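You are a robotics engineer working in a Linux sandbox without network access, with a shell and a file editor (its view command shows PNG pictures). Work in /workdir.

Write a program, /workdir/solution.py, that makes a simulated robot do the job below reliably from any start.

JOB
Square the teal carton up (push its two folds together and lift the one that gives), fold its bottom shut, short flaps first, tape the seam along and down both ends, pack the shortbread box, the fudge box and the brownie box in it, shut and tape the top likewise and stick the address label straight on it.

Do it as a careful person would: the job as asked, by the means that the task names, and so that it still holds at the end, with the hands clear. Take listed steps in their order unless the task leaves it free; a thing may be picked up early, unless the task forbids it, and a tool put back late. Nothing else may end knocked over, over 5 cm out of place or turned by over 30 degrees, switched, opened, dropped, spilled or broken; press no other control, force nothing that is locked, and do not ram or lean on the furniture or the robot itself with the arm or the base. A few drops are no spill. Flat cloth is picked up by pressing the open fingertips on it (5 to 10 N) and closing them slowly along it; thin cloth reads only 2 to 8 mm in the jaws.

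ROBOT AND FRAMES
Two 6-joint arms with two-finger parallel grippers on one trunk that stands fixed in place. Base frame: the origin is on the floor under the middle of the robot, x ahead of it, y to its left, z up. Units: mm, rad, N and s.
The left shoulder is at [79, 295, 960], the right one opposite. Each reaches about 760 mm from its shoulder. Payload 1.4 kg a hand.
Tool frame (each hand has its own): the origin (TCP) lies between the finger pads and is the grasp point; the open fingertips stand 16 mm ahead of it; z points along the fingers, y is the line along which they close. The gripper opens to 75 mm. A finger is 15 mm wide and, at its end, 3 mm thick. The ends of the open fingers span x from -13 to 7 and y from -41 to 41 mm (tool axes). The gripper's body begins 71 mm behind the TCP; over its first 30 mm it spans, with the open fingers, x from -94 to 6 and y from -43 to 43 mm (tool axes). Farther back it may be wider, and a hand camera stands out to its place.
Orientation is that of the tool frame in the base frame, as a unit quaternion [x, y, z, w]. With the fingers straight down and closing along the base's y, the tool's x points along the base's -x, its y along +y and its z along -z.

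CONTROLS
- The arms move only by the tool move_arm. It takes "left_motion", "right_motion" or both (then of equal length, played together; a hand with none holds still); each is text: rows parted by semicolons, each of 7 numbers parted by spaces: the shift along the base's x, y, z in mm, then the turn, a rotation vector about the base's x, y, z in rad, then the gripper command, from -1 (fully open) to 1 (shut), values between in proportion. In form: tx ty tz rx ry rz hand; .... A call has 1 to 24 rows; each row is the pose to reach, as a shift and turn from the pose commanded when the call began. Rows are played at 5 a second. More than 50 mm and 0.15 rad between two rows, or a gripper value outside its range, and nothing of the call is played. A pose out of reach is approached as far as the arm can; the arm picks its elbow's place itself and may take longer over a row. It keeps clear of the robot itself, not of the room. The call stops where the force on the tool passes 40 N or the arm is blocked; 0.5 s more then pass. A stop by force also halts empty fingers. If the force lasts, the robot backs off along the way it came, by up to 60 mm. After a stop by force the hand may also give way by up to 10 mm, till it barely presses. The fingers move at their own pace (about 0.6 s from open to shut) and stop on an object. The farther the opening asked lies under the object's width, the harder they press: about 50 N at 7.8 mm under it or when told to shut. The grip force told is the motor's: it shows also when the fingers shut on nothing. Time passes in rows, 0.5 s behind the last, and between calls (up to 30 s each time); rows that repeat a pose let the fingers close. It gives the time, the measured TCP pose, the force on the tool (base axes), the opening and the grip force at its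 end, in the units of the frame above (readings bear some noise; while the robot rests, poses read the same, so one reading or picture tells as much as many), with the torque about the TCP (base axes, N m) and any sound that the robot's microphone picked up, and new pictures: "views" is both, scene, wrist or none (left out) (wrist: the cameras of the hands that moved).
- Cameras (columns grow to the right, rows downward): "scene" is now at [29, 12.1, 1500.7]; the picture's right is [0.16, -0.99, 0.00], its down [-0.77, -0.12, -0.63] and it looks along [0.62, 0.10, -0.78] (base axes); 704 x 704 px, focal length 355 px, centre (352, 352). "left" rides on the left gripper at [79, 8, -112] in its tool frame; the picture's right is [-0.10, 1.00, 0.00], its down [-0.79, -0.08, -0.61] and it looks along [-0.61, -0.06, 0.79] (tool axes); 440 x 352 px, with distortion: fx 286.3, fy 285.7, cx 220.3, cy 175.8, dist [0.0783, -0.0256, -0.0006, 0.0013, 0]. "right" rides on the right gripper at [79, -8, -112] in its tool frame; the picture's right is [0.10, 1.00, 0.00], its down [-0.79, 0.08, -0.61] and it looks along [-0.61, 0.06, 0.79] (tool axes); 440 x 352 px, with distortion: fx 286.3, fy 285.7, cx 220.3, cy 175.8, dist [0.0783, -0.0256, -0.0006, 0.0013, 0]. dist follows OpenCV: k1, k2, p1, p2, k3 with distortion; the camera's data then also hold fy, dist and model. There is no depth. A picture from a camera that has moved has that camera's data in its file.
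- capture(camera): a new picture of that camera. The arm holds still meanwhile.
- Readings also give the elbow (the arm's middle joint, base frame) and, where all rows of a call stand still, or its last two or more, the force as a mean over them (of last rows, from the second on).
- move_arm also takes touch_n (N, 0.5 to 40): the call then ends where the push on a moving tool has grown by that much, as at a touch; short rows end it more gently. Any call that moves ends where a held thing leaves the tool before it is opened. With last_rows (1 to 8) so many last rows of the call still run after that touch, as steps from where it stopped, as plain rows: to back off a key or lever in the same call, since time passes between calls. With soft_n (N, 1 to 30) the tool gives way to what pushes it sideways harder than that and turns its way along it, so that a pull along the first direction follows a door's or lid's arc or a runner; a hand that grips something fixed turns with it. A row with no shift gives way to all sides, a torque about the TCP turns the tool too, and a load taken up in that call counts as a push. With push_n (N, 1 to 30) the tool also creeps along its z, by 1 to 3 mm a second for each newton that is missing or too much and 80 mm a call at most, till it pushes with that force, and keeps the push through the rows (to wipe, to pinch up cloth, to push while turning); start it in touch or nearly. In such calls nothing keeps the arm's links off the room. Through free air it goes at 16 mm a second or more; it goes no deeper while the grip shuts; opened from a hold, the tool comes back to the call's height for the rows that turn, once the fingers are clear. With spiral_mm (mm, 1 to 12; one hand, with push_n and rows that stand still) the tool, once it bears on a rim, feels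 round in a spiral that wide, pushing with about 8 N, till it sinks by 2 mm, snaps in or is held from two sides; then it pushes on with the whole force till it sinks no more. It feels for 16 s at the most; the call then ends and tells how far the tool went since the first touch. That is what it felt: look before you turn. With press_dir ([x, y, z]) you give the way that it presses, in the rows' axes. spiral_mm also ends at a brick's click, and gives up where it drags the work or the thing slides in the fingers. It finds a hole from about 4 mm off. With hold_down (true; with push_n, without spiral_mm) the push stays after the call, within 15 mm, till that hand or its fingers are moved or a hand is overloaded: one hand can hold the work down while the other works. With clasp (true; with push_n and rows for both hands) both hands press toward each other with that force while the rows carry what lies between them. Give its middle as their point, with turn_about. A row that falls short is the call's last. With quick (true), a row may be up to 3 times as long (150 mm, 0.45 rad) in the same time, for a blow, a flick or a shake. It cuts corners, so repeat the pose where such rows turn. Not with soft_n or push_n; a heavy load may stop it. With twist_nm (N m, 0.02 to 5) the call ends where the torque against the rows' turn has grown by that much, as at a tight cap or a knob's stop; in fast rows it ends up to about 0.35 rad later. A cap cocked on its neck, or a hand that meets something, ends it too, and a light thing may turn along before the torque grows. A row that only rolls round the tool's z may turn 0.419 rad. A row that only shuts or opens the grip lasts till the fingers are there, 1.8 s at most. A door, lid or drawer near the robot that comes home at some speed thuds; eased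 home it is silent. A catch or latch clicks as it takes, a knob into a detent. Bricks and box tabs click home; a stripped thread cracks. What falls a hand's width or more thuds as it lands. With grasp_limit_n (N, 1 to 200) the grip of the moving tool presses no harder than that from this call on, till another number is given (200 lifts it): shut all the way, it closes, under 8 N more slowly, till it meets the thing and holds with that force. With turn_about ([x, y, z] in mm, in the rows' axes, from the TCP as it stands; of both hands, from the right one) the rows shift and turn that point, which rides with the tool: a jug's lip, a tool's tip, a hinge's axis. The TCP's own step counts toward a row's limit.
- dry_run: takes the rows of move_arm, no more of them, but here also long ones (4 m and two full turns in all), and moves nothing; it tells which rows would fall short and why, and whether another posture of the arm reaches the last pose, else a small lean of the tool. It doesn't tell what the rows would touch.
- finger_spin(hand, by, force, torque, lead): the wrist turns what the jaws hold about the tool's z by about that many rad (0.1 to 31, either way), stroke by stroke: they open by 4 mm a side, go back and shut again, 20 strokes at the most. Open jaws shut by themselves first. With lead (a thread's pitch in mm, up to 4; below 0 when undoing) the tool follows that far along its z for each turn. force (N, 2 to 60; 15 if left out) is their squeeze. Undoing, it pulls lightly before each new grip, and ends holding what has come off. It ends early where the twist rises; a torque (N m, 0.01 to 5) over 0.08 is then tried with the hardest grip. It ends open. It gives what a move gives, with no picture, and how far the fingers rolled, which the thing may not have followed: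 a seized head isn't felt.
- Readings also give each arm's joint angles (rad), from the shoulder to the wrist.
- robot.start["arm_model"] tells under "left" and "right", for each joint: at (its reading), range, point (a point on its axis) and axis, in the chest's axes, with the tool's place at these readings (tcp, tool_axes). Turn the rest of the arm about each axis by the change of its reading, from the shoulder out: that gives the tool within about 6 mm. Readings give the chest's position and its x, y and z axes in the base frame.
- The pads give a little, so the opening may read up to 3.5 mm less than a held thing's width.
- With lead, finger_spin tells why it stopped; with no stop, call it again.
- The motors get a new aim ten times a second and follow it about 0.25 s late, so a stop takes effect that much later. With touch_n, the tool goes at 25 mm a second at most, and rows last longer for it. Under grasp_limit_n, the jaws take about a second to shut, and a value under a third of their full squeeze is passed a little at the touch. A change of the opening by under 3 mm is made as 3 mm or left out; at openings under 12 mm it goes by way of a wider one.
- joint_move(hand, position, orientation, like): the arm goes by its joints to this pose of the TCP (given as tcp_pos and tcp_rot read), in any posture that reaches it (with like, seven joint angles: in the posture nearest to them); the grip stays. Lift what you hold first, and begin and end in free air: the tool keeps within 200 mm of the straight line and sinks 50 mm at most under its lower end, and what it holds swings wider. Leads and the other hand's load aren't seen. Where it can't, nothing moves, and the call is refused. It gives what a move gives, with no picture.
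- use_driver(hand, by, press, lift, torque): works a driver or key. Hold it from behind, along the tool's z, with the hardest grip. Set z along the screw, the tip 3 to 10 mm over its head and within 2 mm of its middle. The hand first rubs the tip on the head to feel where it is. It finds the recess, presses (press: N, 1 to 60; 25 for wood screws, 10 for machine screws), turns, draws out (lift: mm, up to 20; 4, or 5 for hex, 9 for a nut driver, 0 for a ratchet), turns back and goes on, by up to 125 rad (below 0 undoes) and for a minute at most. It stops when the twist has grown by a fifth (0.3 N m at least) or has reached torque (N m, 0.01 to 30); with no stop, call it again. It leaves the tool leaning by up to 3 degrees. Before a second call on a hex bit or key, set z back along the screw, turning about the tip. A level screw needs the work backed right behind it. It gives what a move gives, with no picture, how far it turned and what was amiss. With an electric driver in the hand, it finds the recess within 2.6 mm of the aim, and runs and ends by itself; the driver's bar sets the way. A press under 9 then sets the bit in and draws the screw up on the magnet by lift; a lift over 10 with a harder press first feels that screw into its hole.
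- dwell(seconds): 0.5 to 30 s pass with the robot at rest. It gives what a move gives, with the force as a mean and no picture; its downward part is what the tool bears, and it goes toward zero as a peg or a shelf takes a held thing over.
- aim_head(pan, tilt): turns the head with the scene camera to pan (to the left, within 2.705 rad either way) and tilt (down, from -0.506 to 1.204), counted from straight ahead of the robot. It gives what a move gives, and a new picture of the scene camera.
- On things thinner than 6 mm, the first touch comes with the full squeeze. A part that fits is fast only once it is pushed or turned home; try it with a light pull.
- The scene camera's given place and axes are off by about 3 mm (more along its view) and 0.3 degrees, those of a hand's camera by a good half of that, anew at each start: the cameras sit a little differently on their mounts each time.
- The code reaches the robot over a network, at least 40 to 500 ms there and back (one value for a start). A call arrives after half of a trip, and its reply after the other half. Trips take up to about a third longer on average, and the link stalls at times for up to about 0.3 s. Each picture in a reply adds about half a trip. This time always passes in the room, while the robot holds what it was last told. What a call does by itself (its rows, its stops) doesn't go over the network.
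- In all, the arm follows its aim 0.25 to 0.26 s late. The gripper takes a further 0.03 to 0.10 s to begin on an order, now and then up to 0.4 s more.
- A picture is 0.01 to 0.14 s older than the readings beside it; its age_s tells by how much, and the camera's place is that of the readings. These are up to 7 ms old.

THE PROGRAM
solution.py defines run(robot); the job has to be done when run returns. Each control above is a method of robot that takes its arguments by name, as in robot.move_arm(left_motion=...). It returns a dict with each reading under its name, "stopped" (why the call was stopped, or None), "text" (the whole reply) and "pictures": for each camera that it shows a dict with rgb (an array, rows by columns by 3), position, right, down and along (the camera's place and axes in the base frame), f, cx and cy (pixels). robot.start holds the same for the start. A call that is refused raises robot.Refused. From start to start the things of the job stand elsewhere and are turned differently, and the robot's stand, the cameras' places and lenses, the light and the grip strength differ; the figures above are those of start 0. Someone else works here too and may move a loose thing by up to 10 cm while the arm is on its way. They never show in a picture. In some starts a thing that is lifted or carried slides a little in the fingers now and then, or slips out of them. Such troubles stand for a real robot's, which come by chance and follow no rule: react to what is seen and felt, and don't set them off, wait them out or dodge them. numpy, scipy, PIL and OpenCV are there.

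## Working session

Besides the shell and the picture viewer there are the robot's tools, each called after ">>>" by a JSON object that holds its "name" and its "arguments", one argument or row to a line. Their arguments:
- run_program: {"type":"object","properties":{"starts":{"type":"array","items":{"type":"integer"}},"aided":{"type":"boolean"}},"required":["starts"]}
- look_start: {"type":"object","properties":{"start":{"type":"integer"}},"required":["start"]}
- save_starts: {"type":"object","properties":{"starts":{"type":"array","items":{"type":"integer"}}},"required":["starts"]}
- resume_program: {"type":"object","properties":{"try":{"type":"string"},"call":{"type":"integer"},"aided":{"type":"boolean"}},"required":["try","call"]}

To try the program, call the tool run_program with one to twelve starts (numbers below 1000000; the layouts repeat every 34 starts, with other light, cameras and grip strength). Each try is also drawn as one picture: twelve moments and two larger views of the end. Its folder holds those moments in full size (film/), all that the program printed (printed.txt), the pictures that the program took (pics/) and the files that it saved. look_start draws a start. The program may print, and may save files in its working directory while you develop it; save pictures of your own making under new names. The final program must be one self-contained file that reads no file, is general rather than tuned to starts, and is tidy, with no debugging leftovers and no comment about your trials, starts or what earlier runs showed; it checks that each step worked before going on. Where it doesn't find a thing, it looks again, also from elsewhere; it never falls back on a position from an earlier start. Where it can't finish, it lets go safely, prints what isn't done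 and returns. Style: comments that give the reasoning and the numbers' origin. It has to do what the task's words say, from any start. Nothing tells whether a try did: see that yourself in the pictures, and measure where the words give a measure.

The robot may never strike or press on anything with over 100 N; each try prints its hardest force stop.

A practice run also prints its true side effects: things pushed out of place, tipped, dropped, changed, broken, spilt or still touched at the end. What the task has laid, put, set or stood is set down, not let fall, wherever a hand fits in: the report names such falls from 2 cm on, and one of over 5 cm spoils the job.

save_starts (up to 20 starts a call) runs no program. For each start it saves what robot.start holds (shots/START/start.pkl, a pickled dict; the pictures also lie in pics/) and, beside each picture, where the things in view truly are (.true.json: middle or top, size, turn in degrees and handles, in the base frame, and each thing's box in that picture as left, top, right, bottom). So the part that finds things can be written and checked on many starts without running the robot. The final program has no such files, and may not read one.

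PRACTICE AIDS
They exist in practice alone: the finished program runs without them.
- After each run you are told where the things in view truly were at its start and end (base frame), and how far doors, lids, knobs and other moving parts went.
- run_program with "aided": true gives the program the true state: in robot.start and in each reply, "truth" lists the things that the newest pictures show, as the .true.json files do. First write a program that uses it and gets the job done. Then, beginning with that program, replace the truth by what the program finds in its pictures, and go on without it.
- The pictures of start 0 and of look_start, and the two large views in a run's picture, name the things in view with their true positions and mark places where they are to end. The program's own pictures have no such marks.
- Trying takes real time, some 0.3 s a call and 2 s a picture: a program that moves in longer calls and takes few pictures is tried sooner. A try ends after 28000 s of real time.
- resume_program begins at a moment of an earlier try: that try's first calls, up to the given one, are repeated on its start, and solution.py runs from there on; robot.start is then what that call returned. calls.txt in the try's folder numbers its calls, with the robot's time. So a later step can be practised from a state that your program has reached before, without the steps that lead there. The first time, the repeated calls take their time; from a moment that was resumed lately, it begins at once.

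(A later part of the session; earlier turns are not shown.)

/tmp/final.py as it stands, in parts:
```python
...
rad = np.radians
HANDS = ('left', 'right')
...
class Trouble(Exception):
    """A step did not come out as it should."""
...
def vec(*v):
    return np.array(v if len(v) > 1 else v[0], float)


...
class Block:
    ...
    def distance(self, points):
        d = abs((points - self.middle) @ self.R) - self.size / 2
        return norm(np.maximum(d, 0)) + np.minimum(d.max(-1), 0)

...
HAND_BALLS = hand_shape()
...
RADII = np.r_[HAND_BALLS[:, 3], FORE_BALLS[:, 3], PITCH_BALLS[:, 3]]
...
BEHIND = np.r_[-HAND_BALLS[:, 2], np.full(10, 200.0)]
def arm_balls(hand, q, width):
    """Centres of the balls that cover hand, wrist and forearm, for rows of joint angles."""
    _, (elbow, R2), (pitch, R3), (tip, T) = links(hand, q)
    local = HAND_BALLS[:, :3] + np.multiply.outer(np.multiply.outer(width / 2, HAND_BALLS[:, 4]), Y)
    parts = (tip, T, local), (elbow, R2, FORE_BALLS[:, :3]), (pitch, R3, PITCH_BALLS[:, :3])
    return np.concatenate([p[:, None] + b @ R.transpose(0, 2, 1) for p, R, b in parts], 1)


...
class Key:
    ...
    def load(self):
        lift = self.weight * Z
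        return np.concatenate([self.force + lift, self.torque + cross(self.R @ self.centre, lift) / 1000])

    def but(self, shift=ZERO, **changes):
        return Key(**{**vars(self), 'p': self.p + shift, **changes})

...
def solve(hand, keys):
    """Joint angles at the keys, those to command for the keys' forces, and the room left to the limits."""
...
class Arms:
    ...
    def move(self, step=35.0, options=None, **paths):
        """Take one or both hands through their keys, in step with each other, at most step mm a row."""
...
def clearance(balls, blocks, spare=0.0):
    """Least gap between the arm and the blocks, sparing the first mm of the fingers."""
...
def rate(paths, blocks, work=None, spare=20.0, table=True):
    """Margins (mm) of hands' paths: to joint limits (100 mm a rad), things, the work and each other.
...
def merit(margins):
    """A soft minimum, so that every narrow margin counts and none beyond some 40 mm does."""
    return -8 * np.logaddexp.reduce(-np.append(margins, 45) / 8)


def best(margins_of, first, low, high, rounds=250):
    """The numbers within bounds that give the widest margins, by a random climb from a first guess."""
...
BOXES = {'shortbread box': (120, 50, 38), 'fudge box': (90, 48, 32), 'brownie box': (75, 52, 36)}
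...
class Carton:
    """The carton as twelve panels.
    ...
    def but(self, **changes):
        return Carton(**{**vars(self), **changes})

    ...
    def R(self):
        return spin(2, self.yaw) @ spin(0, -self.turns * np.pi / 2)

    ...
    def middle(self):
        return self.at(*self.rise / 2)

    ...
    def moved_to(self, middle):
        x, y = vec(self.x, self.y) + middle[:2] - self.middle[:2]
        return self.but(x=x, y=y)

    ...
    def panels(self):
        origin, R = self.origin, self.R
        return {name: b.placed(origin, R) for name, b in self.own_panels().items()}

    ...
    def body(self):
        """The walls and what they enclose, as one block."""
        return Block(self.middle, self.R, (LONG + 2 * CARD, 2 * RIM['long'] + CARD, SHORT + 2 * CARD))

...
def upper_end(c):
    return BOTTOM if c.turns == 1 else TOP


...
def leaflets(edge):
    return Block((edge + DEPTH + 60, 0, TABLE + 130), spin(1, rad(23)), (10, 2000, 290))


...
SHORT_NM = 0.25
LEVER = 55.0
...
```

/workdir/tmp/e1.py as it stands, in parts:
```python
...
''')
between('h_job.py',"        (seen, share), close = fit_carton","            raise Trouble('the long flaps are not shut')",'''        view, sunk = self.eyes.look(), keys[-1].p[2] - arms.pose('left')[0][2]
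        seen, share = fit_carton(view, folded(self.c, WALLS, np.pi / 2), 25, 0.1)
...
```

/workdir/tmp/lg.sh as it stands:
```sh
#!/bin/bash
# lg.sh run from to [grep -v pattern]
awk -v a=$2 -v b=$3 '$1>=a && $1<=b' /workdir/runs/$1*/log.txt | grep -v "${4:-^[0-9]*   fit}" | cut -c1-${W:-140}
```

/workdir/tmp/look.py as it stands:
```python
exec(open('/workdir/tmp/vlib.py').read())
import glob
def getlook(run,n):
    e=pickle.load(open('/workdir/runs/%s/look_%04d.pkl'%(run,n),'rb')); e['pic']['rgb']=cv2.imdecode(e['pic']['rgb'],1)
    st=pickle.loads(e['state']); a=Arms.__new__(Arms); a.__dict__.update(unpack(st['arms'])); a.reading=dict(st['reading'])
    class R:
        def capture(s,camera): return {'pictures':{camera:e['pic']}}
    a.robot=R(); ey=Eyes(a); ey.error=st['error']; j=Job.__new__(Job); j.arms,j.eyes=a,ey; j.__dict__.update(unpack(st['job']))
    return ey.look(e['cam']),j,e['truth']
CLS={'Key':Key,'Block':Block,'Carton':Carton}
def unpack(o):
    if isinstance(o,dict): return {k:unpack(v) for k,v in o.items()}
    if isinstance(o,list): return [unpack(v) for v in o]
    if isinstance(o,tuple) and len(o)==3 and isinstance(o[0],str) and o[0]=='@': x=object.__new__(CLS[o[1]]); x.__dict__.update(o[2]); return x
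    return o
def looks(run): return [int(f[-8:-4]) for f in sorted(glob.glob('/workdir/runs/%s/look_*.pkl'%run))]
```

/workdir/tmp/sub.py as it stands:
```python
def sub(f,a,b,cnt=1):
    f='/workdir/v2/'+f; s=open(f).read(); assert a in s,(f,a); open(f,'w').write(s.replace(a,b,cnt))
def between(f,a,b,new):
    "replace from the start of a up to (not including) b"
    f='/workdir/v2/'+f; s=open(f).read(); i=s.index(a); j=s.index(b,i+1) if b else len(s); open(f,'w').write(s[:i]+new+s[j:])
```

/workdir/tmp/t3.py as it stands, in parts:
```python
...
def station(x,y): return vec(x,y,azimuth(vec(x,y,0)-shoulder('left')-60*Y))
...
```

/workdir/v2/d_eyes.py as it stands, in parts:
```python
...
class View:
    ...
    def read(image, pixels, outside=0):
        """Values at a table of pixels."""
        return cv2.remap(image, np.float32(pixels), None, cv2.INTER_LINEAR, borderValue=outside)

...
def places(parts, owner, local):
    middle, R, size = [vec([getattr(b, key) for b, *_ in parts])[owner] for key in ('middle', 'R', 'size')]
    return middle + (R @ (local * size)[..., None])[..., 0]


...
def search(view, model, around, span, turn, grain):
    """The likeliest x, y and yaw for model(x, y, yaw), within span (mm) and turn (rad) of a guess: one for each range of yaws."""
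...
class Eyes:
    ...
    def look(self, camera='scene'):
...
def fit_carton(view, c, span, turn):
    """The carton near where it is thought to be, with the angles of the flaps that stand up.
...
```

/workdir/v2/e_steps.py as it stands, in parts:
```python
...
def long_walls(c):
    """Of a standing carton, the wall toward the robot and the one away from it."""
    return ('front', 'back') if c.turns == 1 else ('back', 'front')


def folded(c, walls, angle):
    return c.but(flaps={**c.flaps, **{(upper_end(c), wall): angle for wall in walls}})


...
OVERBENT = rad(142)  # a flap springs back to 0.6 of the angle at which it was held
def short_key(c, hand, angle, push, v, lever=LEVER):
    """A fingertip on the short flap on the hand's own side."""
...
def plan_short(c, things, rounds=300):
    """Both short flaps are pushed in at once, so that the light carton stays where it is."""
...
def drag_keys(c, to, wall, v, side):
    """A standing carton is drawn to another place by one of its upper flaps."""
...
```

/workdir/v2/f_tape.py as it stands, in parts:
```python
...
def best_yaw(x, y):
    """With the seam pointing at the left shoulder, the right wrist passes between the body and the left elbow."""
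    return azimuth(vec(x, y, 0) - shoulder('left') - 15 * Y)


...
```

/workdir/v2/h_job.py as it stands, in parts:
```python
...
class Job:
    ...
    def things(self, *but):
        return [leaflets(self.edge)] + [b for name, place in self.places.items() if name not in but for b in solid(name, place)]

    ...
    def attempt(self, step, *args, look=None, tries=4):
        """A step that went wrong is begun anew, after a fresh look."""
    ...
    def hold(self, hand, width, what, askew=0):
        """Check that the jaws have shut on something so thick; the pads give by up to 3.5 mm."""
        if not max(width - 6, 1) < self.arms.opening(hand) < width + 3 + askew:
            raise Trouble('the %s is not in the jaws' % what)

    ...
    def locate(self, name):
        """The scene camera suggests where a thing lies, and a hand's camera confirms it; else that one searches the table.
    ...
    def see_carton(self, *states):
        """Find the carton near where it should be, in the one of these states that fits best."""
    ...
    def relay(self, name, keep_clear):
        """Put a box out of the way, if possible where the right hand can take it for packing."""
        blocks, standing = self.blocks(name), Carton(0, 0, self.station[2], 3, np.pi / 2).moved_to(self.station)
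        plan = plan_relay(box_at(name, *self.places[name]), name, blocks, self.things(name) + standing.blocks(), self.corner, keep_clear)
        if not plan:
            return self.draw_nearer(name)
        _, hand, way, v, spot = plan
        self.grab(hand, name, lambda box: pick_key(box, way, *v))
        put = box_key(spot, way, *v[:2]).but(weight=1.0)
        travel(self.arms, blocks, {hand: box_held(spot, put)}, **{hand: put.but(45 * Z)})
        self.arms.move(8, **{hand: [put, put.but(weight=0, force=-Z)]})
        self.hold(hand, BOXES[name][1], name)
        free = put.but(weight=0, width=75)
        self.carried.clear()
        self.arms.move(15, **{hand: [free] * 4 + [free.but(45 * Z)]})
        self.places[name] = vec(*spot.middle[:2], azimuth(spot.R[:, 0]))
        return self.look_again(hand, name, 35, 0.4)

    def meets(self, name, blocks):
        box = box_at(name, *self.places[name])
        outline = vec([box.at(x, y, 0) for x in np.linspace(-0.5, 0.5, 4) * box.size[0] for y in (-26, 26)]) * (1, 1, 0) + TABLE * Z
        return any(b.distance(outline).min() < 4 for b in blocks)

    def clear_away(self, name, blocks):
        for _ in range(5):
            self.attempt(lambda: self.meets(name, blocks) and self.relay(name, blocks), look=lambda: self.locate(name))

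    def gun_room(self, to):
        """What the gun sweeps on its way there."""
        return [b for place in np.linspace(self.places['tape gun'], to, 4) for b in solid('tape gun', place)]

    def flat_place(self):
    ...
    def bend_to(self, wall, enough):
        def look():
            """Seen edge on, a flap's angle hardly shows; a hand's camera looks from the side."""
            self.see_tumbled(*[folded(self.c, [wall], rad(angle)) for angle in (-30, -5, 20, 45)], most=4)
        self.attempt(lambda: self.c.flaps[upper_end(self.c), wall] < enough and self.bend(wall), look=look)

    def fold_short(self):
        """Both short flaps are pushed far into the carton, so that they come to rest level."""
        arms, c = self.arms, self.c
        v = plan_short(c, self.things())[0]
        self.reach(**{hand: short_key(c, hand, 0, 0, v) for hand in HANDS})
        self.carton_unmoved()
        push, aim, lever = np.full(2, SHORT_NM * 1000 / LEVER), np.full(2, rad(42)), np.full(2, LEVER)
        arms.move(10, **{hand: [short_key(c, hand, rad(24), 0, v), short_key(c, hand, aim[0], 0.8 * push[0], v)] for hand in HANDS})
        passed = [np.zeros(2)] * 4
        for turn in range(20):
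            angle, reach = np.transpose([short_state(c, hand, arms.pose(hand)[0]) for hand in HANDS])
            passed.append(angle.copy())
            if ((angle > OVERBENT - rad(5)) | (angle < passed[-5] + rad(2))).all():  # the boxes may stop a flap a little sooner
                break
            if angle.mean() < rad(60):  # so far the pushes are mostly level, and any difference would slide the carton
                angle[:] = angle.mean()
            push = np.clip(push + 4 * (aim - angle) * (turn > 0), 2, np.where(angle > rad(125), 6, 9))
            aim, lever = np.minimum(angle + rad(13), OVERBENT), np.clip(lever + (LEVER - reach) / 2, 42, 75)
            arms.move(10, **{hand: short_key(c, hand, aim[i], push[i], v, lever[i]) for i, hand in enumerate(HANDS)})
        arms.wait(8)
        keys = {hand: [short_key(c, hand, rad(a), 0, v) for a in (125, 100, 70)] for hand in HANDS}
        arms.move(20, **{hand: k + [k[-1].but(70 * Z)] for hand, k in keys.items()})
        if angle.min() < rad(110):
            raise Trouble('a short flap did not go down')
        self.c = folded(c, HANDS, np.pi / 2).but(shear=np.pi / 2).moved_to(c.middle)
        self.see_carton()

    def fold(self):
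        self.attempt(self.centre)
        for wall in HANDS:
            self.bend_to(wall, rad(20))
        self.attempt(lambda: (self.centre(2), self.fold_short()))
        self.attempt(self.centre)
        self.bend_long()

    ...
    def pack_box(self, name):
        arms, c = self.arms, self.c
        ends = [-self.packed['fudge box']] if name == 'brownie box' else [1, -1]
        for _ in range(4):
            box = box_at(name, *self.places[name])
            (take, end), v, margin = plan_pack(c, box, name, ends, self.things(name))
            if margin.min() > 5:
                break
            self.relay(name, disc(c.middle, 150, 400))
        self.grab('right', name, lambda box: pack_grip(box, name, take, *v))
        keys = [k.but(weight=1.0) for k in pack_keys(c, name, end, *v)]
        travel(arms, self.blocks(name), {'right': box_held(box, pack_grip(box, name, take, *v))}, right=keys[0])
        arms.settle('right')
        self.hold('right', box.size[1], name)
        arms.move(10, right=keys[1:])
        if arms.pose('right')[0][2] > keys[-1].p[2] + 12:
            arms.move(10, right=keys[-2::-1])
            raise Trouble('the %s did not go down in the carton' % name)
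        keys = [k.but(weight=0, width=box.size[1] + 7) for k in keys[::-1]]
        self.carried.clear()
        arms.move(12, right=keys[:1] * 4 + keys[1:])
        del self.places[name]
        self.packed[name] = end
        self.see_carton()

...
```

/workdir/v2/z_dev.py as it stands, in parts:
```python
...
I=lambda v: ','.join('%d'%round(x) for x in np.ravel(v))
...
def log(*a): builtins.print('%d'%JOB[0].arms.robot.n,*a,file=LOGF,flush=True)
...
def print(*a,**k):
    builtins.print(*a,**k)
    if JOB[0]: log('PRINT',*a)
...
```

View /workdir/tmp/s.png

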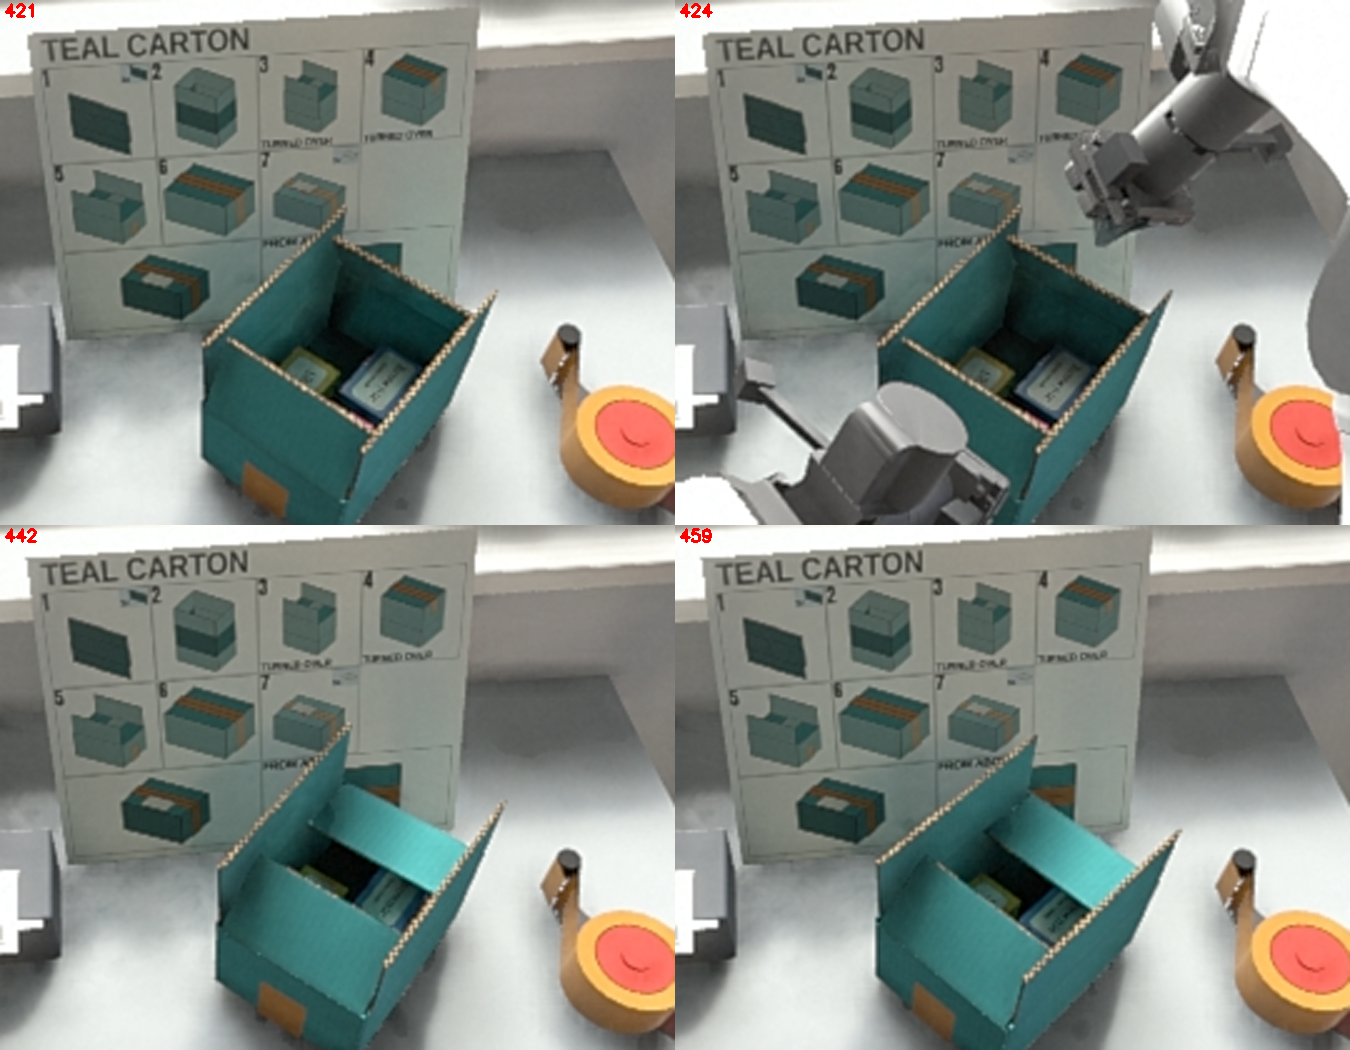

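```bash
cd /workdir; cat > tmp/f4.py <<'E'
import pickle,glob,re
for run in sorted(glob.glob('runs/119_start*')+glob.glob('runs/106_start*')):
    txt=open(run+'/log.txt').read()
    m={int(b):int(a) for a,b in re.findall(r'^(\d+) ===== (\d+)',txt,re.M)}
    if 5 not in m: continue
    out=[]
    for f in sorted(glob.glob(run+'/look_*.pkl')):
        n=int(f[-8:-4])
        if not m[5]<n<m.get(9,9999): continue
        T=pickle.load(open(f,'rb'))['truth']
        w=[t['now'] for k,t in T.items() if k.endswith('wall') and 'teal' in k and 'now' in t]
        if w: out.append('%d:%s'%(n,'/'.join('%.1f'%x for x in w)))
    print(run[5:],m,' '.join(out[-8:]))
    for blk in re.findall(r'FOLD_SHORT\n((?:.*\n){30})',txt):
        print('    L',re.findall(r'  l (\d+)',blk)[:11],'R',re.findall(r'  r (\d+)',blk)[:9])
E
python3 tmp/f4.py | tr -d "'" | cut -c1-260
```

```text
106_start107 {0: 0, 1: 88, 2: 168, 3: 209, 4: 274, 5: 330} 355:90.1/89.9 357:90.1/89.9 365:90.1/89.9/89.9 371:90.1/89.9/89.9 372:90.1/89.9/89.9 374:90.1/89.9/89.9 377:90.1/89.9/89.9 386:89.9/90.1/89.9
    L [49, 67, 85, 106, 121, 131, 140, 142] R [46, 59, 65, 86, 106, 124, 134, 139]
106_start36 {0: 0, 1: 88, 2: 162, 3: 205, 4: 279, 5: 335, 6: 378, 7: 433, 8: 514, 9: 570, 10: 579} 447:89.9/90.1/89.9 460:89.9/89.9/90.1 482:89.8/90.1 489:89.8/90.2 503:90.2/89.8 516:89.9/90.1 523:90.1/90.1 527:90.1/90.1
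    L [47, 63, 80, 100, 118, 133, 140, 141, 140] R [48, 62, 68, 84, 99, 114, 126, 135, 138]
    L [47, 62, 74, 83, 88, 89, 89, 90, 91, 102, 132] R [44, 64, 80, 96, 112, 130, 142, 143, 142]
106_start50 {0: 0, 1: 89, 2: 115, 3: 157, 4: 222, 5: 279} 282:90.0/90.0/90.0 283:90.0/90.0/90.0 285:90.0/90.0/90.0 288:90.0/90.0/90.0 291:90.0/90.0/90.0 293:90.0/90.0/90.0 299:90.0/90.0/90.0
    L [48, 66, 81, 93, 107, 119, 136, 144] R [48, 64, 74, 85, 102, 120, 131, 140]
106_start67 {0: 0, 1: 81, 2: 136, 3: 183, 4: 248, 5: 304, 6: 410, 7: 495, 8: 572, 9: 627, 10: 634} 497:89.8/90.2/89.8 504:89.8/90.2/89.8 516:89.8/90.2/89.8 529:89.8/89.8/90.2 547:89.8/90.2 561:90.1/89.9 581:90.1/89.9/90.1 585:90.1/90.1
    L [45, 63, 79, 97, 112, 128, 139, 140] R [47, 61, 72, 85, 100, 117, 128, 139]
    L [44, 64, 79, 97, 113, 129, 137, 136, 137, 137, 138] R [49, 63, 74, 88, 104, 124, 136, 137, 137]
106_start69 {0: 0, 1: 74, 2: 156, 3: 224, 4: 296, 5: 409, 6: 453, 7: 545, 8: 625, 9: 681, 10: 688} 554:90.2/89.8/90.2 566:90.2/89.8/90.2 579:90.1/90.1/89.9 593:90.1/89.9 600:90.1/89.9 614:90.2/89.8 634:90.2/89.8/90.2 638:90.2/90.2
    L [45, 65, 85, 108, 125, 137, 143, 145] R [49, 61, 69, 84, 100, 120, 130, 139]
    L [45, 64, 85, 104, 120, 133, 137] R [47, 63, 78, 94, 108, 125, 138]
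106_start80 {0: 0, 1: 99, 2: 176, 3: 222, 4: 295, 5: 409, 6: 469, 7: 555, 8: 653, 9: 766, 10: 773} 621:89.1/90.9 628:89.1/90.9 642:90.0/90.0 663:90.0/90.0/90.0 667:90.0/90.0 711:90.0 719:90.0/90.0 723:90.0/90.0
    L [44, 61, 76, 89, 105, 123, 139, 145, 144] R [49, 60, 70, 81, 99, 119, 127, 136, 139]
    L [44, 63, 78, 96, 115, 131, 139, 139, 140, 140, 140] R [53, 70, 87, 102, 118, 130, 135, 135, 135]
106_start94 {0: 0, 1: 115, 2: 159, 3: 205, 4: 289, 5: 345, 6: 423, 7: 491, 8: 561, 9: 617, 10: 625} 493:90.3/89.7/90.3 505:90.3/89.7/90.3 518:90.3/90.3/89.7 536:90.3/89.7 550:90.3/89.7 563:89.7 570:90.3/89.7/90.3 574:90.3/90.3
    L [46, 65, 83, 105, 124, 140, 143, 144] R [47, 58, 65, 81, 102, 122, 132, 139]
    L [46, 66, 86, 104, 122, 134, 138, 138, 139, 139, 139] R [49, 63, 75, 91, 106, 124, 134, 134, 134]
119_start101 {0: 0, 1: 80, 2: 105, 3: 153, 4: 218, 5: 274, 6: 306, 7: 362, 8: 467, 9: 523, 10: 530} 396:89.8/89.8/90.2 416:89.8/89.8/90.2 434:89.7/89.7/90.3 441:89.7/90.3/89.7 456:90.1/89.9/90.1 469:90.1 476:90.1/89.9/90.1 480:90.1/90.1
    L [48, 66, 87, 108, 123, 134, 142, 143] R [49, 67, 83, 99, 116, 124, 132, 139]
    L [48, 67, 88, 94, 95, 95, 95, 96, 50, 76, 88] R [47, 66, 83, 99, 115, 131, 140, 140, 62]
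119_start111 {0: 0, 1: 71, 2: 109, 3: 161, 4: 251, 5: 308, 6: 341, 7: 397} 386:89.8 399:89.8/90.2/89.8 411:89.8/90.2/89.8 424:89.8/89.8/90.2 444:89.8/90.2/89.8 452:89.8/89.8/90.2 462:89.8/89.8/90.2 472:89.8/89.8/90.2
    L [47, 66, 84, 103, 117, 132, 139, 140, 141] R [48, 63, 77, 91, 103, 118, 124, 133, 140]
    L [45, 63, 78, 80, 83, 84, 84, 85, 85] R [47, 64, 82, 92, 106, 120, 133, 140, 140]
119_start114 {0: 0, 1: 101, 2: 176, 3: 394, 4: 466, 5: 523, 6: 556} 865:89.9 868:89.9 870:89.9 874:89.9 882:89.9 886:89.9 890:89.9 898:89.9
    L [47, 66, 81, 98, 117, 129, 138, 139] R [39, 52, 65, 76, 97, 119, 129, 138]
119_start44 {0: 0, 1: 87, 2: 153, 3: 208, 4: 273, 5: 329, 6: 362} 495:89.8/89.8 497:89.8/90.2 499:89.8 501:89.8 508:89.8/90.2/89.8 511:90.2/89.8/89.8 514:89.8/90.2/89.8 516:90.2/89.8
    L [46, 63, 78, 93, 107, 122, 140, 145] R [49, 62, 75, 88, 103, 120, 131, 139]
119_start84 {0: 0, 1: 98, 2: 174, 3: 230, 4: 332, 5: 488, 6: 521, 7: 587} 648:90.1/90.1/89.9 655:90.1/89.9/90.1 663:90.1/90.1/89.9 668:90.1/89.9 676:90.1/90.1/89.9 681:90.1/89.9 689:90.1/90.1/89.9 694:90.1/89.9
    L [45, 61, 77, 88, 110, 120, 122, 124, 125, 126, 126] R [41, 52, 59, 65, 89, 114, 128, 135, 135]
    L [48, 74, 105, 137, 162, 171] R [39, 69, 94, 112, 129, 149]
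```

```bash
cd /workdir; export OMP_NUM_THREADS=1; cat > tmp/f5.py <<'E'
exec(open('/workdir/tmp/look.py').read())
for run,n in (('119_start111',421),('119_start101',393),('119_start111',161+30)):
    n=max(k for k in looks(run) if k<=n)
    v_,job,T=getlook(run,n); c=job.c
    v,m=plan_short(c,job.things()); print(run,n,c.turns,v.round(2),I(m))
    P=c.panels(); e=upper_end(c)
    for h in HANDS:
        for name in ((e,'front'),(e,'back'),h):
            out=[]
            for a in range(30,145,10):
                k=short_key(c,h,rad(a),4.5,v); b=arm_balls(h,solve(h,[k])[0],np.zeros(1))[0]
                d=P[name].distance(b)-RADII; d[BEHIND<15]=99; out.append('%d(%d)'%(clearance(b,[P[name]],15),d.argmin()))
            print('  ',h,name,*out)
print(np.c_[np.arange(len(HAND_BALLS)),HAND_BALLS][::2,:5].round(0).astype(int).tolist())
E
python3 tmp/f5.py
```

```text
119_start111 421 3 [-0.19 -0.35  0.61  1.16  1.7  15.    0.93  0.61  1.09  1.11 -0.6  -1.05] 51,71,84,14,74,31,71,87,21,92,28,75,36
   left (1, 'front') 46(19) 45(27) 44(27) 40(52) 37(52) 32(59) 23(59) 16(59) 9(59) 5(59) 2(59) 3(59)
   left (1, 'back') 52(21) 45(29) 37(40) 29(40) 21(40) 14(40) 9(40) 7(40) 6(40) 5(41) 5(41) 4(41)
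   left left 52(12) 50(12) 48(12) 46(12) 43(18) 38(18) 33(18) 28(16) 22(14) 15(14) 9(26) 4(26)
   right (1, 'front') 61(14) 59(14) 56(14) 54(14) 50(20) 45(20) 39(42) 32(38) 24(38) 18(38) 15(38) 12(38)
   right (1, 'back') 30(53) 26(53) 23(53) 20(53) 17(53) 15(53) 14(53) 14(53) 14(53) 14(53) 14(53) 14(53)
   right right 62(13) 59(13) 56(12) 54(12) 52(12) 50(12) 47(12) 43(12) 36(18) 29(18) 22(18) 13(26)
119_start101 393 3 [-0.04 -0.41  0.61  1.16  1.64 14.76  1.3   0.66  0.95  1.08 -0.57  8.85] 55,72,84,14,76,38,64,86,20,90,23,66,50
   left (1, 'front') 51(19) 50(19) 49(27) 45(52) 42(52) 34(60) 25(59) 17(59) 10(59) 5(59) 4(59) 4(59)
   left (1, 'back') 38(29) 33(29) 27(40) 21(40) 15(39) 10(39) 7(40) 5(40) 5(40) 5(40) 5(40) 5(40)
   left left 52(12) 50(12) 48(12) 45(12) 42(18) 37(18) 32(18) 27(18) 23(26) 16(26) 10(26) 4(26)
   right (1, 'front') 59(8) 59(8) 57(14) 54(14) 52(14) 49(20) 45(20) 37(42) 29(38) 21(38) 15(38) 11(38)
   right (1, 'back') 15(53) 13(53) 11(53) 10(53) 11(53) 12(53) 14(53) 14(53) 15(53) 16(53) 18(53) 19(53)
   right right 59(13) 57(13) 56(13) 56(12) 54(12) 52(12) 47(12) 43(12) 36(18) 29(18) 22(18) 13(26)
119_start111 182 1 [-0.16 -0.19  0.61  1.19  1.7  15.    1.29  0.78  0.61  1.14 -0.6  -2.19] 41,70,159,15,79,43,81,160,24,88,28,64,48
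   left (-1, 'front') 67(28) 59(28) 52(28) 45(28) 39(28) 33(28) 29(28) 25(28) 22(28) 20(39) 18(39) 15(40)
   left (-1, 'back') 49(19) 50(27) 50(27) 48(52) 44(62) 36(60) 28(60) 20(60) 14(60) 9(60) 6(60) 5(60)
   left left 52(12) 49(12) 47(12) 45(12) 42(18) 37(18) 32(18) 27(14) 21(14) 16(14) 11(26) 6(26)
   right (-1, 'front') 15(53) 17(53) 20(53) 23(53) 25(53) 26(53) 26(53) 25(53) 25(53) 24(53) 24(53) 24(53)
   right (-1, 'back') 80(8) 78(8) 75(8) 72(8) 69(8) 67(8) 65(14) 55(42) 44(38) 33(38) 25(38) 18(38)
   right right 51(13) 50(13) 52(13) 53(13) 53(12) 50(12) 46(12) 42(18) 35(18) 29(18) 23(18) 16(26)
[[0, -8, -3, 0, 0], [2, 6, -3, 0, 0], [4, -15, -6, -10, 0], [6, 6, -6, -10, 0], [8, -25, -9, -22, 0], [10, -10, -9, -22, 0], [12, 6, -9, -22, 0], [14, -40, -14, -38, 0], [16, -17, -14, -38, 0], [18, 6, -14, -38, 0], [20, -62, -20, -58, 0], [22, -39, -20, -58, 0], [24, -17, -20, -58, 0], [26, 6, -20, -58, 0], [28, -92, -23, -70, 0], [30, -68, -23, -70, 0], [32, -43, -23, -70, 0], [34, -18, -23, -70, 0], [36, 6, -23, -70, 0], [38, -87, -34, -86, 12], [40, -87, 12, -86, 12], [42, -70, -34, -86, 12], [44, -53, -34, -86, 12], [46, -37, -34, -86, 12], [48, -20, -34, -86, 12], [50, -3, -34, -86, 12], [52, -3, 12, -86, 12], [54, -44, 0, -120, 32], [56, -44, 0, -182, 32], [58, 20, 0, -132, 8], [60, 60, 0, -132, 8], [62, 85, 8, -134, 17]]
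```

```bash
cd /workdir; export OMP_NUM_THREADS=1; cat > tmp/f6.py <<'E'
import sys
exec(open('/workdir/tmp/lib2.py').read())
turns=int(sys.argv[1])
cs=[Carton(0,0,best_yaw(x,y),turns,np.pi/2).moved_to(vec(x,y)) for x,y in ((475,-135),(452,-187))]
def margins1(c,v):
    P=c.panels(); e=upper_end(c)
    walls=[P[h] for h in HANDS]; flaps=[P[e,'front'],P[e,'back']]
    A=rad([30,70,95,120,142])
    keys = {h: [short_key(c, h, a, SHORT_NM * 1000 / LEVER, v) for a in A] for h in HANDS}
    m=rate(keys,[leaflets(c.middle[0]-250)])
    ex=[]
    for h in HANDS:
        q=solve(h,keys[h])[0]; B=arm_balls(h,q,np.zeros(5))
        ex+=[clearance(B[:4],flaps,15),clearance(B[4:],flaps,15)+15,clearance(B,walls,15)+18]
    return np.r_[m,ex,[10 + 100 * solve(h, [short_key(c, h, 0, 0, v)])[2][0] for h in HANDS]]
def margins(v): return np.minimum(*[margins1(c,v) for c in cs])
lo,hi=[-0.6, -0.8, rad(30), rad(55), -0.8, -35] * 2, [1.3, 1.5, rad(70), rad(88), 2.2, 35] * 2
first = [-0.1, -0.1, 0.61, 1.19, 1.6, 10, 1.19, 0.7, 0.61, 1.12, -0.5, 7] if turns == 1 else [-0.1, -0.5, 0.61, 1.15, 1.64, 10, 1, 0.57, 0.93, 1.08, -0.5, 10]
print(I(margins(vec(first))))
for ch in ({},{5:30,1:0,4:1.9},{4:1.2,5:25},{4:2.1,1:0.3,5:30}):
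    f=vec(first)
    for k,x in ch.items(): f[k]=x
    v,m=best(margins,f,lo,hi,2500); print(turns,v.round(2).tolist(),I(m),'%.1f'%merit(m),flush=True)
E
timeout 570 python3 tmp/f6.py 3 > tmp/a.txt & timeout 570 python3 tmp/f6.py 1 > tmp/b.txt; wait; cat tmp/a.txt tmp/b.txt
```

```text
47,71,84,75,26,81,86,92,31,3,18,22,14,28,29,65,30
3 [-0.11, -0.28, 0.52, 1.06, 1.62, 32.72, 0.95, 0.99, 0.99, 0.96, -0.63, 24.06] 47,71,82,71,43,83,83,92,34,20,36,18,23,35,30,68,47 8.9
3 [-0.6, -0.04, 0.52, 1.38, 1.81, 35.0, 0.89, 0.74, 1.01, 0.96, -0.56, 20.82] 24,71,87,81,32,85,84,92,31,13,17,25,23,33,27,76,39 4.4
3 [-0.11, -0.3, 0.54, 1.05, 1.59, 31.89, 0.99, 0.92, 0.94, 0.96, -0.69, 22.25] 50,71,82,71,47,83,83,91,37,20,36,17,22,31,28,70,51 8.7
3 [-0.16, -0.37, 0.52, 1.04, 1.59, 28.45, 1.0, 0.97, 0.96, 0.96, -0.65, 24.44] 52,71,82,71,45,83,83,91,33,20,36,17,23,33,29,77,49 8.7
51,63,159,79,27,81,160,93,28,-14,-11,23,-12,32,32,69,30
1 [-0.08, -0.36, 0.52, 1.04, 1.62, 29.24, 1.17, 0.92, 0.97, 0.96, -0.6, 26.12] 48,72,156,75,41,81,157,92,31,19,36,17,24,33,29,65,46 8.5
1 [-0.12, -0.58, 0.52, 0.99, 1.56, 19.68, 1.07, 0.93, 0.92, 0.96, -0.54, 29.46] 58,72,156,76,35,81,157,92,28,19,33,16,25,33,30,76,40 7.8
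1 [-0.15, -0.21, 0.52, 1.07, 1.62, 35.0, 1.2, 0.81, 1.0, 0.96, -0.61, 22.64] 45,72,157,75,39,81,158,92,33,20,35,18,23,32,27,72,45 8.5
1 [-0.1, -0.2, 0.52, 1.07, 1.56, 35.0, 1.2, 0.85, 0.99, 0.96, -0.62, 22.87] 52,72,157,75,41,81,158,92,30,19,34,18,22,33,28,73,48 8.3
```

```bash
cd /workdir; export OMP_NUM_THREADS=1; python3 - <<'E'
exec(open('tmp/sub.py').read())
between('e_steps.py',"def plan_short(","def drag_keys(","""def plan_short(c, things):
    \"\"\"Both short flaps are pushed in at once, so that the light carton stays where it is.\"\"\"
    walls, flaps = [[c.panels()[name] for name in names] for names in (HANDS, [(upper_end(c), wall) for wall in long_walls(c)])]

    def margins(v):
        keys = {h: [short_key(c, h, a, SHORT_NM * 1000 / LEVER, v) for a in (*rad([30, 70, 95, 120]), OVERBENT)] for h in HANDS}
        found = list(rate(keys, things))
        for hand in HANDS:
            # A hand that landed on a long flap's edge would stick there; touching the wall near the end does no harm.
            balls = arm_balls(hand, solve(hand, keys[hand])[0], np.zeros(5))
            found += [clearance(balls, flaps, 15), clearance(balls, walls, 15) + 14, 10 + 100 * solve(hand, [short_key(c, hand, 0, 0, v)])[2][0]]
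        return vec(found)
    # The first guess comes from a long search for cartons at the station.
    first = [-0.11, -0.28, 0.54, 1.1, 1.62, 31, 1.05, 0.92, 0.98, 1.0, -0.62, 24]
    return best(margins, first, [-0.5, -0.6, 0.52, 1, -0.7, 10] * 2, [1.3, 1.5, 1.2, 1.5, 1.7, 33] * 2, 200)


""")
E
python3 tmp/f5.py | head -21; W=150 tmp/lg.sh 119_start44 362 420 '  fit' | head -50
```

```text
119_start111 421 3 [-0.24 -0.19  0.52  1.1   1.64 33.    1.17  0.99  1.    1.   -0.62 18.07] 54,72,83,72,37,65,83,90,26,17,15,88,18,27,44
   left (1, 'front') 25(19) 24(27) 23(27) 23(27) 20(52) 18(52) 19(52) 19(53) 20(58) 17(58) 16(58) 16(59)
   left (1, 'back') 63(28) 53(28) 45(28) 38(28) 32(39) 28(39) 24(40) 22(40) 21(40) 20(40) 19(40) 18(41)
   left left 50(12) 48(12) 46(12) 44(12) 39(18) 34(18) 29(18) 25(18) 19(26) 12(26) 7(26) 2(26)
   right (1, 'front') 47(8) 47(8) 45(14) 42(14) 40(14) 39(14) 36(20) 34(42) 28(38) 23(38) 19(38) 18(38)
   right (1, 'back') 29(53) 26(53) 24(53) 22(53) 22(53) 22(53) 22(53) 18(59) 18(59) 19(53) 18(53) 18(53)
   right right 60(13) 58(13) 57(13) 55(12) 54(12) 52(12) 48(12) 43(12) 37(18) 30(18) 24(18) 15(26)
119_start101 393 3 [-0.03 -0.19  0.52  1.09  1.7  33.    1.13  1.03  0.96  1.   -0.55 20.56] 45,72,83,73,39,56,83,90,30,16,15,56,18,29,43
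   left (1, 'front') 33(12) 33(12) 32(18) 32(18) 28(52) 25(52) 25(52) 24(59) 19(59) 16(59) 15(59) 15(59)
   left (1, 'back') 41(29) 34(29) 27(29) 23(29) 20(40) 17(40) 16(40) 15(41) 15(41) 16(41) 16(41) 16(41)
   left left 49(8) 47(8) 45(8) 43(8) 38(14) 33(14) 27(14) 22(14) 16(14) 12(14) 6(26) 2(26)
   right (1, 'front') 47(8) 47(8) 46(8) 44(14) 42(14) 41(14) 39(20) 36(42) 31(38) 26(38) 22(38) 21(38)
   right (1, 'back') 26(53) 23(53) 21(53) 20(53) 20(53) 21(53) 21(53) 20(59) 20(53) 19(53) 18(53) 18(53)
   right right 59(13) 56(13) 56(13) 55(12) 54(12) 52(12) 48(12) 44(12) 38(18) 31(18) 25(18) 16(26)
119_start111 182 1 [-0.19 -0.13  0.52  1.1   1.64 30.29  1.1   0.92  0.84  1.   -0.62 10.71] 45,72,158,76,39,81,158,89,35,20,16,76,22,26,43
   left (-1, 'front') 77(28) 69(28) 62(28) 55(28) 49(28) 43(28) 38(28) 34(28) 30(28) 27(28) 26(28) 25(39)
   left (-1, 'back') 32(19) 33(19) 31(27) 32(27) 30(52) 29(52) 29(52) 27(59) 23(59) 20(59) 19(59) 20(59)
   left left 50(12) 48(12) 45(12) 43(12) 39(18) 33(18) 28(18) 23(18) 18(18) 12(26) 7(26) 2(26)
   right (-1, 'front') 47(53) 47(53) 47(53) 47(53) 46(53) 44(62) 41(53) 37(53) 32(53) 28(53) 25(53) 22(53)
   right (-1, 'back') 59(8) 58(8) 56(8) 54(8) 51(14) 50(14) 48(20) 44(42) 37(38) 31(38) 26(38) 23(38)
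   right right 56(13) 55(13) 55(13) 55(12) 54(12) 51(12) 47(12) 42(18) 36(18) 29(18) 22(26) 13(26)
362   carton 30 0.48 479,-130 y-46 t3 s90 f5,0,3,-3 true 482,-130 y-45 t3 s90 f5,0,3,-3
362   carton 140 0.50 479,-139 y-46 t3 s90 f0,0,1,1 true 482,-131 y-46 t3 s90 f0,0,1,1
362 tumbled 479,-139 y-46 t3 s90 f0,0,1,1
362 ===== 6 pack the boxes 1004.7
362 CENTRE
362 PACK_BOX shortbread box
362    plan_pack ((-1, -1), '-23,31,50,125,26,82,61,125,30')
362 RELAY shortbread box
362    plan_relay (90, 'right', -1, [-3.13, -0.39, 0.0, 0.0], '372,-329,759')
365 again right shortbread box 348,75,85 true 348,77,759,86,0
367   hold shortbread box 49.1
368   hold shortbread box 49.1
371   hold shortbread box 49.1
373 again right shortbread box 369,-329,-40 true 370,-319,759,-39,0
373    plan_pack ((-1, -1), '56,42,50,125,25,82,61,125,33')
375 again right shortbread box 365,-327,-40 true 370,-319,759,-39,0
377   hold shortbread box 49.4
378   hold shortbread box 49.4
379   hold shortbread box 49.4
383   carton 30 0.48 480,-139 y-45 t3 s90 f-1,0,2,2 true 483,-129 y-45 t3 s90 f-1,0,2,2
383   carton 140 0.48 480,-139 y-45 t3 s90 f-1,0,2,2 true 483,-129 y-45 t3 s90 f-1,0,2,2
383 PRINT trying again: the carton does not look as it should
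383 LET_GO
384   carton 30 0.50 480,-139 y-45 t3 s90 f-1,0,2,2 true 483,-129 y-46 t3 s90 f-1,0,2,2
384   carton 140 0.50 480,-139 y-45 t3 s90 f-1,0,2,2 true 483,-129 y-46 t3 s90 f-1,0,2,2
391 locate shortbread box 499,-71,-44 true 489,-82,766,-43,3
391 PACK_BOX shortbread box
391    plan_pack ((-1, -1), '3,-19,50,125,25,82,61,125,30')
391 RELAY shortbread box
391    plan_relay None
391 DRAW_NEARER shortbread box
391    plan_rake ('right', array([0.01, 1.2 ]), '77,49,72,110,36,30')
393 again right shortbread box 499,-65,-50 true 496,-73,771,-46,9
```

```bash
cd /workdir; export OMP_NUM_THREADS=1; cat > tmp/f7.py <<'E'
exec(open('/workdir/tmp/look.py').read())
import re,sys
for run in sorted(glob.glob('/workdir/runs/%s_start*'%sys.argv[1])):
    txt=open(run+'/log.txt').read(); name=run.split('/')[-1]
    for m in re.finditer(r'^(\d+) FOLD_SHORT',txt,re.M):
        after=re.search(r'^(\d+)   carton 30',txt[m.end():],re.M)
        if not after: continue
        for n,tag in ((max(k for k in looks(name) if k<=int(m[1])),'pre '),(int(after[1]),'post')):
            v,job,T=getlook(name,n)
            if v.camera!='scene': continue
            c=folded(job.c,HANDS,np.pi/2).but(shear=np.pi/2).moved_to(job.c.middle)
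            f=[fit_carton(v,folded(c,up,rad(35)),30,0.2) for up in ([],['left'],['right'],HANDS)]
            print(name[4:],n,tag,'t%d'%c.turns,I([100*s for _,s in f]),np.argmax([s+0.03*(i==0) for i,(_,s) in enumerate(f)]),flush=True)
E
timeout 570 python3 tmp/f7.py 119 > tmp/a.txt & timeout 570 python3 tmp/f7.py 106 > tmp/b.txt; wait; cat tmp/a.txt tmp/b.txt | paste - -
```

```text
start101 177 pre  t1 74,86,82,95 3	start101 193 post t1 75,87,74,85 1
start101 393 pre  t3 71,77,78,85 3	start101 413 post t3 79,85,80,85 1
start101 413 pre  t3 79,85,80,85 1	start101 432 post t3 79,88,79,88 1
start111 192 pre  t1 57,80,70,96 3	start111 209 post t1 79,86,80,93 3
start111 421 pre  t3 70,77,79,86 3	start111 442 post t3 80,88,79,88 3
start111 449 pre  t3 83,91,80,93 3	start111 459 post t3 82,91,81,92 3
start111 459 pre  t3 82,91,81,92 3	start111 469 post t3 81,88,80,89 3
start114 418 pre  t1 47,81,46,93 3	start114 434 post t1 70,83,71,88 3
start44 232 pre  t1 70,84,81,94 3	start44 248 post t1 85,89,85,90 3
start84 261 pre  t1 56,88,66,96 3	start84 282 post t1 84,93,81,92 1
start84 632 pre  t3 79,77,89,86 2	start84 646 post t3 81,82,88,90 3
start107 233 pre  t1 59,81,66,85 3	start107 249 post t1 68,76,72,85 3
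start36 229 pre  t1 68,83,71,92 3	start36 246 post t1 79,88,78,87 1
start36 457 pre  t3 74,72,88,85 2	start36 480 post t3 85,85,90,83 2
start50 181 pre  t1 75,80,83,89 3	start50 197 post t1 85,89,84,88 1
start67 207 pre  t1 66,88,73,95 3	start67 223 post t1 74,87,74,85 1
start67 526 pre  t3 71,78,78,88 3	start67 545 post t3 76,86,76,86 3
start69 248 pre  t1 58,80,63,90 3	start69 264 post t1 74,86,75,81 1
start69 576 pre  t3 69,78,79,89 3	start69 591 post t3 78,87,75,85 1
start77 195 pre  t1 58,82,64,92 3	start77 211 post t1 67,85,68,80 1
start80 253 pre  t1 56,81,61,89 3	start80 270 post t1 75,85,80,81 1
start80 600 pre  t3 77,73,86,84 2	start80 619 post t3 86,86,86,86 0
start94 229 pre  t1 44,84,59,92 3	start94 245 post t1 67,89,69,82 1
start94 515 pre  t3 67,74,75,83 3	start94 534 post t3 73,82,71,81 1
```

```bash
cd /workdir; export OMP_NUM_THREADS=1; python3 - <<'E'
exec(open('tmp/sub.py').read())
sub('h_job.py',"""        if angle.min() < rad(110):
            raise Trouble('a short flap did not go down')
""","""        met = angle < OVERBENT + rad(13)  # a hand that has missed its flap overshoots
        for hand, bent in zip(np.array(HANDS)[met], angle[met]):
            self.c = folded(self.c, [hand], max(0.58 * bent, c.flaps[upper_end(c), hand]))
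        if angle.min() < rad(110) or not met.all():
            raise Trouble('a short flap did not go down')
""")
sub('h_job.py',"""            self.bend_to(wall, rad(20))
""","""            self.bend_to(wall, rad(60))
""")
sub('h_job.py',"""        self.hold('right', box.size[1], name)
        arms.move(10, right=keys[1:])
""","""        self.hold('right', box.size[1], name)
        arms.move(10, right=keys[1:])
        self.hold('right', box.size[1], name)
""")
sub('h_job.py',"""        self.carried.clear()
        arms.move(12, right=keys[:1] * 4 + keys[1:])
        del self.places[name]
        self.packed[name] = end
        self.see_carton()

    def pack(self):
        self.attempt(self.centre)
        for name in BOXES:
            self.attempt(self.pack_box, name, look=lambda: (self.see_carton(), self.locate(name)))
""","""        self.carried.clear()
        del self.places[name]
        self.packed[name] = end
        arms.move(12, right=keys[:1] * 4 + keys[1:])

    def pack(self):
        def look():
            \"\"\"A box that has slid out of the jaws may lie in the carton already.\"\"\"
            self.see_carton()
            if name not in self.packed:
                self.locate(name)
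                if self.meets(name, [self.c.body()], -10):
                    self.packed[name] = np.sign((self.places.pop(name) - self.c.middle)[:2] @ self.c.R[:2, 0])
        for name in BOXES:
            self.attempt(self.centre, 1 + bool(self.packed))
            self.attempt(lambda: name in self.packed or self.pack_box(name), look=look)
            self.attempt(self.see_carton)
""")
E
grep -n "def meets" -A4 v2/h_job.py; cat runs/119_start64/log.txt | cut -c1-160 | head -60
```

```text
307:    def meets(self, name, blocks):
308-        box = box_at(name, *self.places[name])
309-        outline = vec([box.at(x, y, 0) for x in np.linspace(-0.5, 0.5, 4) * box.size[0] for y in (-26, 26)]) * (1, 1, 0) + TABLE * Z
310-        return any(b.distance(outline).min() < 4 for b in blocks)
311-
0 ===== 0 look the table over 0.0
27   carton 12 0.85 508,-76 y-62 t0 s2 f0,0,0,0 true 517,-79 y-62 t0 s2 f0,0,0,0
27 calib 521,-77 y-62 t0 s2 f0,0,0,0 true 517,-79 y-62 t0 s2 f0,0,0,0 100,100,100,99,99,100,100,100,98,100,100,100 [-0.2 -3.3 -7. ] [-0.4  0.2  0.  -1.3  2.   4
31   fit left 30 675,219,6 0.96 0.98
31 locate label 675,219,6 true 670,211,815,6
36   fit left 30 414,222,5 0.73 0.88
38   fit left 30 415,222,7 1.00 0.91
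38 locate shortbread box 415,222,7 true 411,218,759,-173,0
42   fit left 30 577,231,72 0.73 0.95
44   fit left 30 576,230,74 0.68 0.96
44 locate fudge box 577,231,72 true 574,225,756,-106,0
49   fit left 30 706,22,96 0.67 0.98
53   fit right 30 710,25,98 0.93 0.91
53 locate brownie box 710,25,98 true 702,16,758,-84,0
57   fit right 30 547,-402,5 0.12 0.98
77 PRINT trying again: the tape gun was not found
77 LET_GO
108   carton 12 0.98 520,-77 y-62 t0 s2 f0,0,0,0 true 517,-79 y-62 t0 s2 f0,0,0,0
108 calib 521,-77 y-62 t0 s2 f0,0,0,0 true 518,-79 y-62 t0 s2 f0,0,0,0 100,100,100,94,100,100,100,100,58,100,100,100 [-0.1 -3.2 -7. ] [-0.5  0.1  0.3 -1.6  2.1 
112   fit left 30 674,216,6 0.95 1.00
112 locate label 674,216,6 true 670,211,815,6
117   fit left 30 416,220,5 0.67 0.85
119   fit left 30 417,222,8 1.00 0.90
119 locate shortbread box 417,222,8 true 411,218,759,-173,0
123   fit left 30 593,226,76 0.55 0.89
125   fit left 30 579,231,74 0.69 0.91
127   fit left 30 577,233,75 0.65 0.93
127 locate fudge box 579,231,74 true 574,225,756,-106,0
133   fit left 30 706,22,97 0.76 0.91
137   fit right 30 713,25,-83 0.89 0.94
137 locate brownie box 713,25,-83 true 702,16,758,-84,0
141   fit left 30 586,468,-46 0.14 0.66
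158 PRINT trying again: the tape gun was not found
158 LET_GO
189   carton 12 0.98 520,-77 y-62 t0 s2 f0,0,0,0 true 517,-79 y-62 t0 s2 f0,0,0,0
189 calib 522,-78 y-62 t0 s2 f0,0,0,0 true 517,-79 y-62 t0 s2 f0,0,0,0 100,100,100,100,100,100,100,100,71,100,100,100 [ 0.1 -3.5 -6.4] [-0.5  0.3 -0.1 -1.4  2. 
193   fit left 30 676,216,6 0.97 1.00
193 locate label 676,216,6 true 670,211,815,6
198   fit left 30 418,221,6 0.73 0.88
200   fit left 30 418,221,7 1.00 0.93
200 locate shortbread box 418,221,7 true 411,218,759,-173,0
204   fit left 30 596,224,74 0.55 0.87
206   fit left 30 581,230,74 0.67 0.93
208   fit left 30 579,233,75 0.69 0.93
208 locate fudge box 579,233,75 true 574,225,756,-106,0
214   fit left 30 709,19,-83 0.76 0.91
218   fit right 30 712,25,-83 0.98 1.00
218 locate brownie box 712,25,-83 true 702,16,758,-84,0
222   fit right 30 614,-395,5 0.30 1.00
224   fit right 30 626,-395,5 0.31 1.00
243 PRINT TROUBLE Trouble('the tape gun was not found') [('survey', 2051), ('locate', 1973)]
243 PRINT
```

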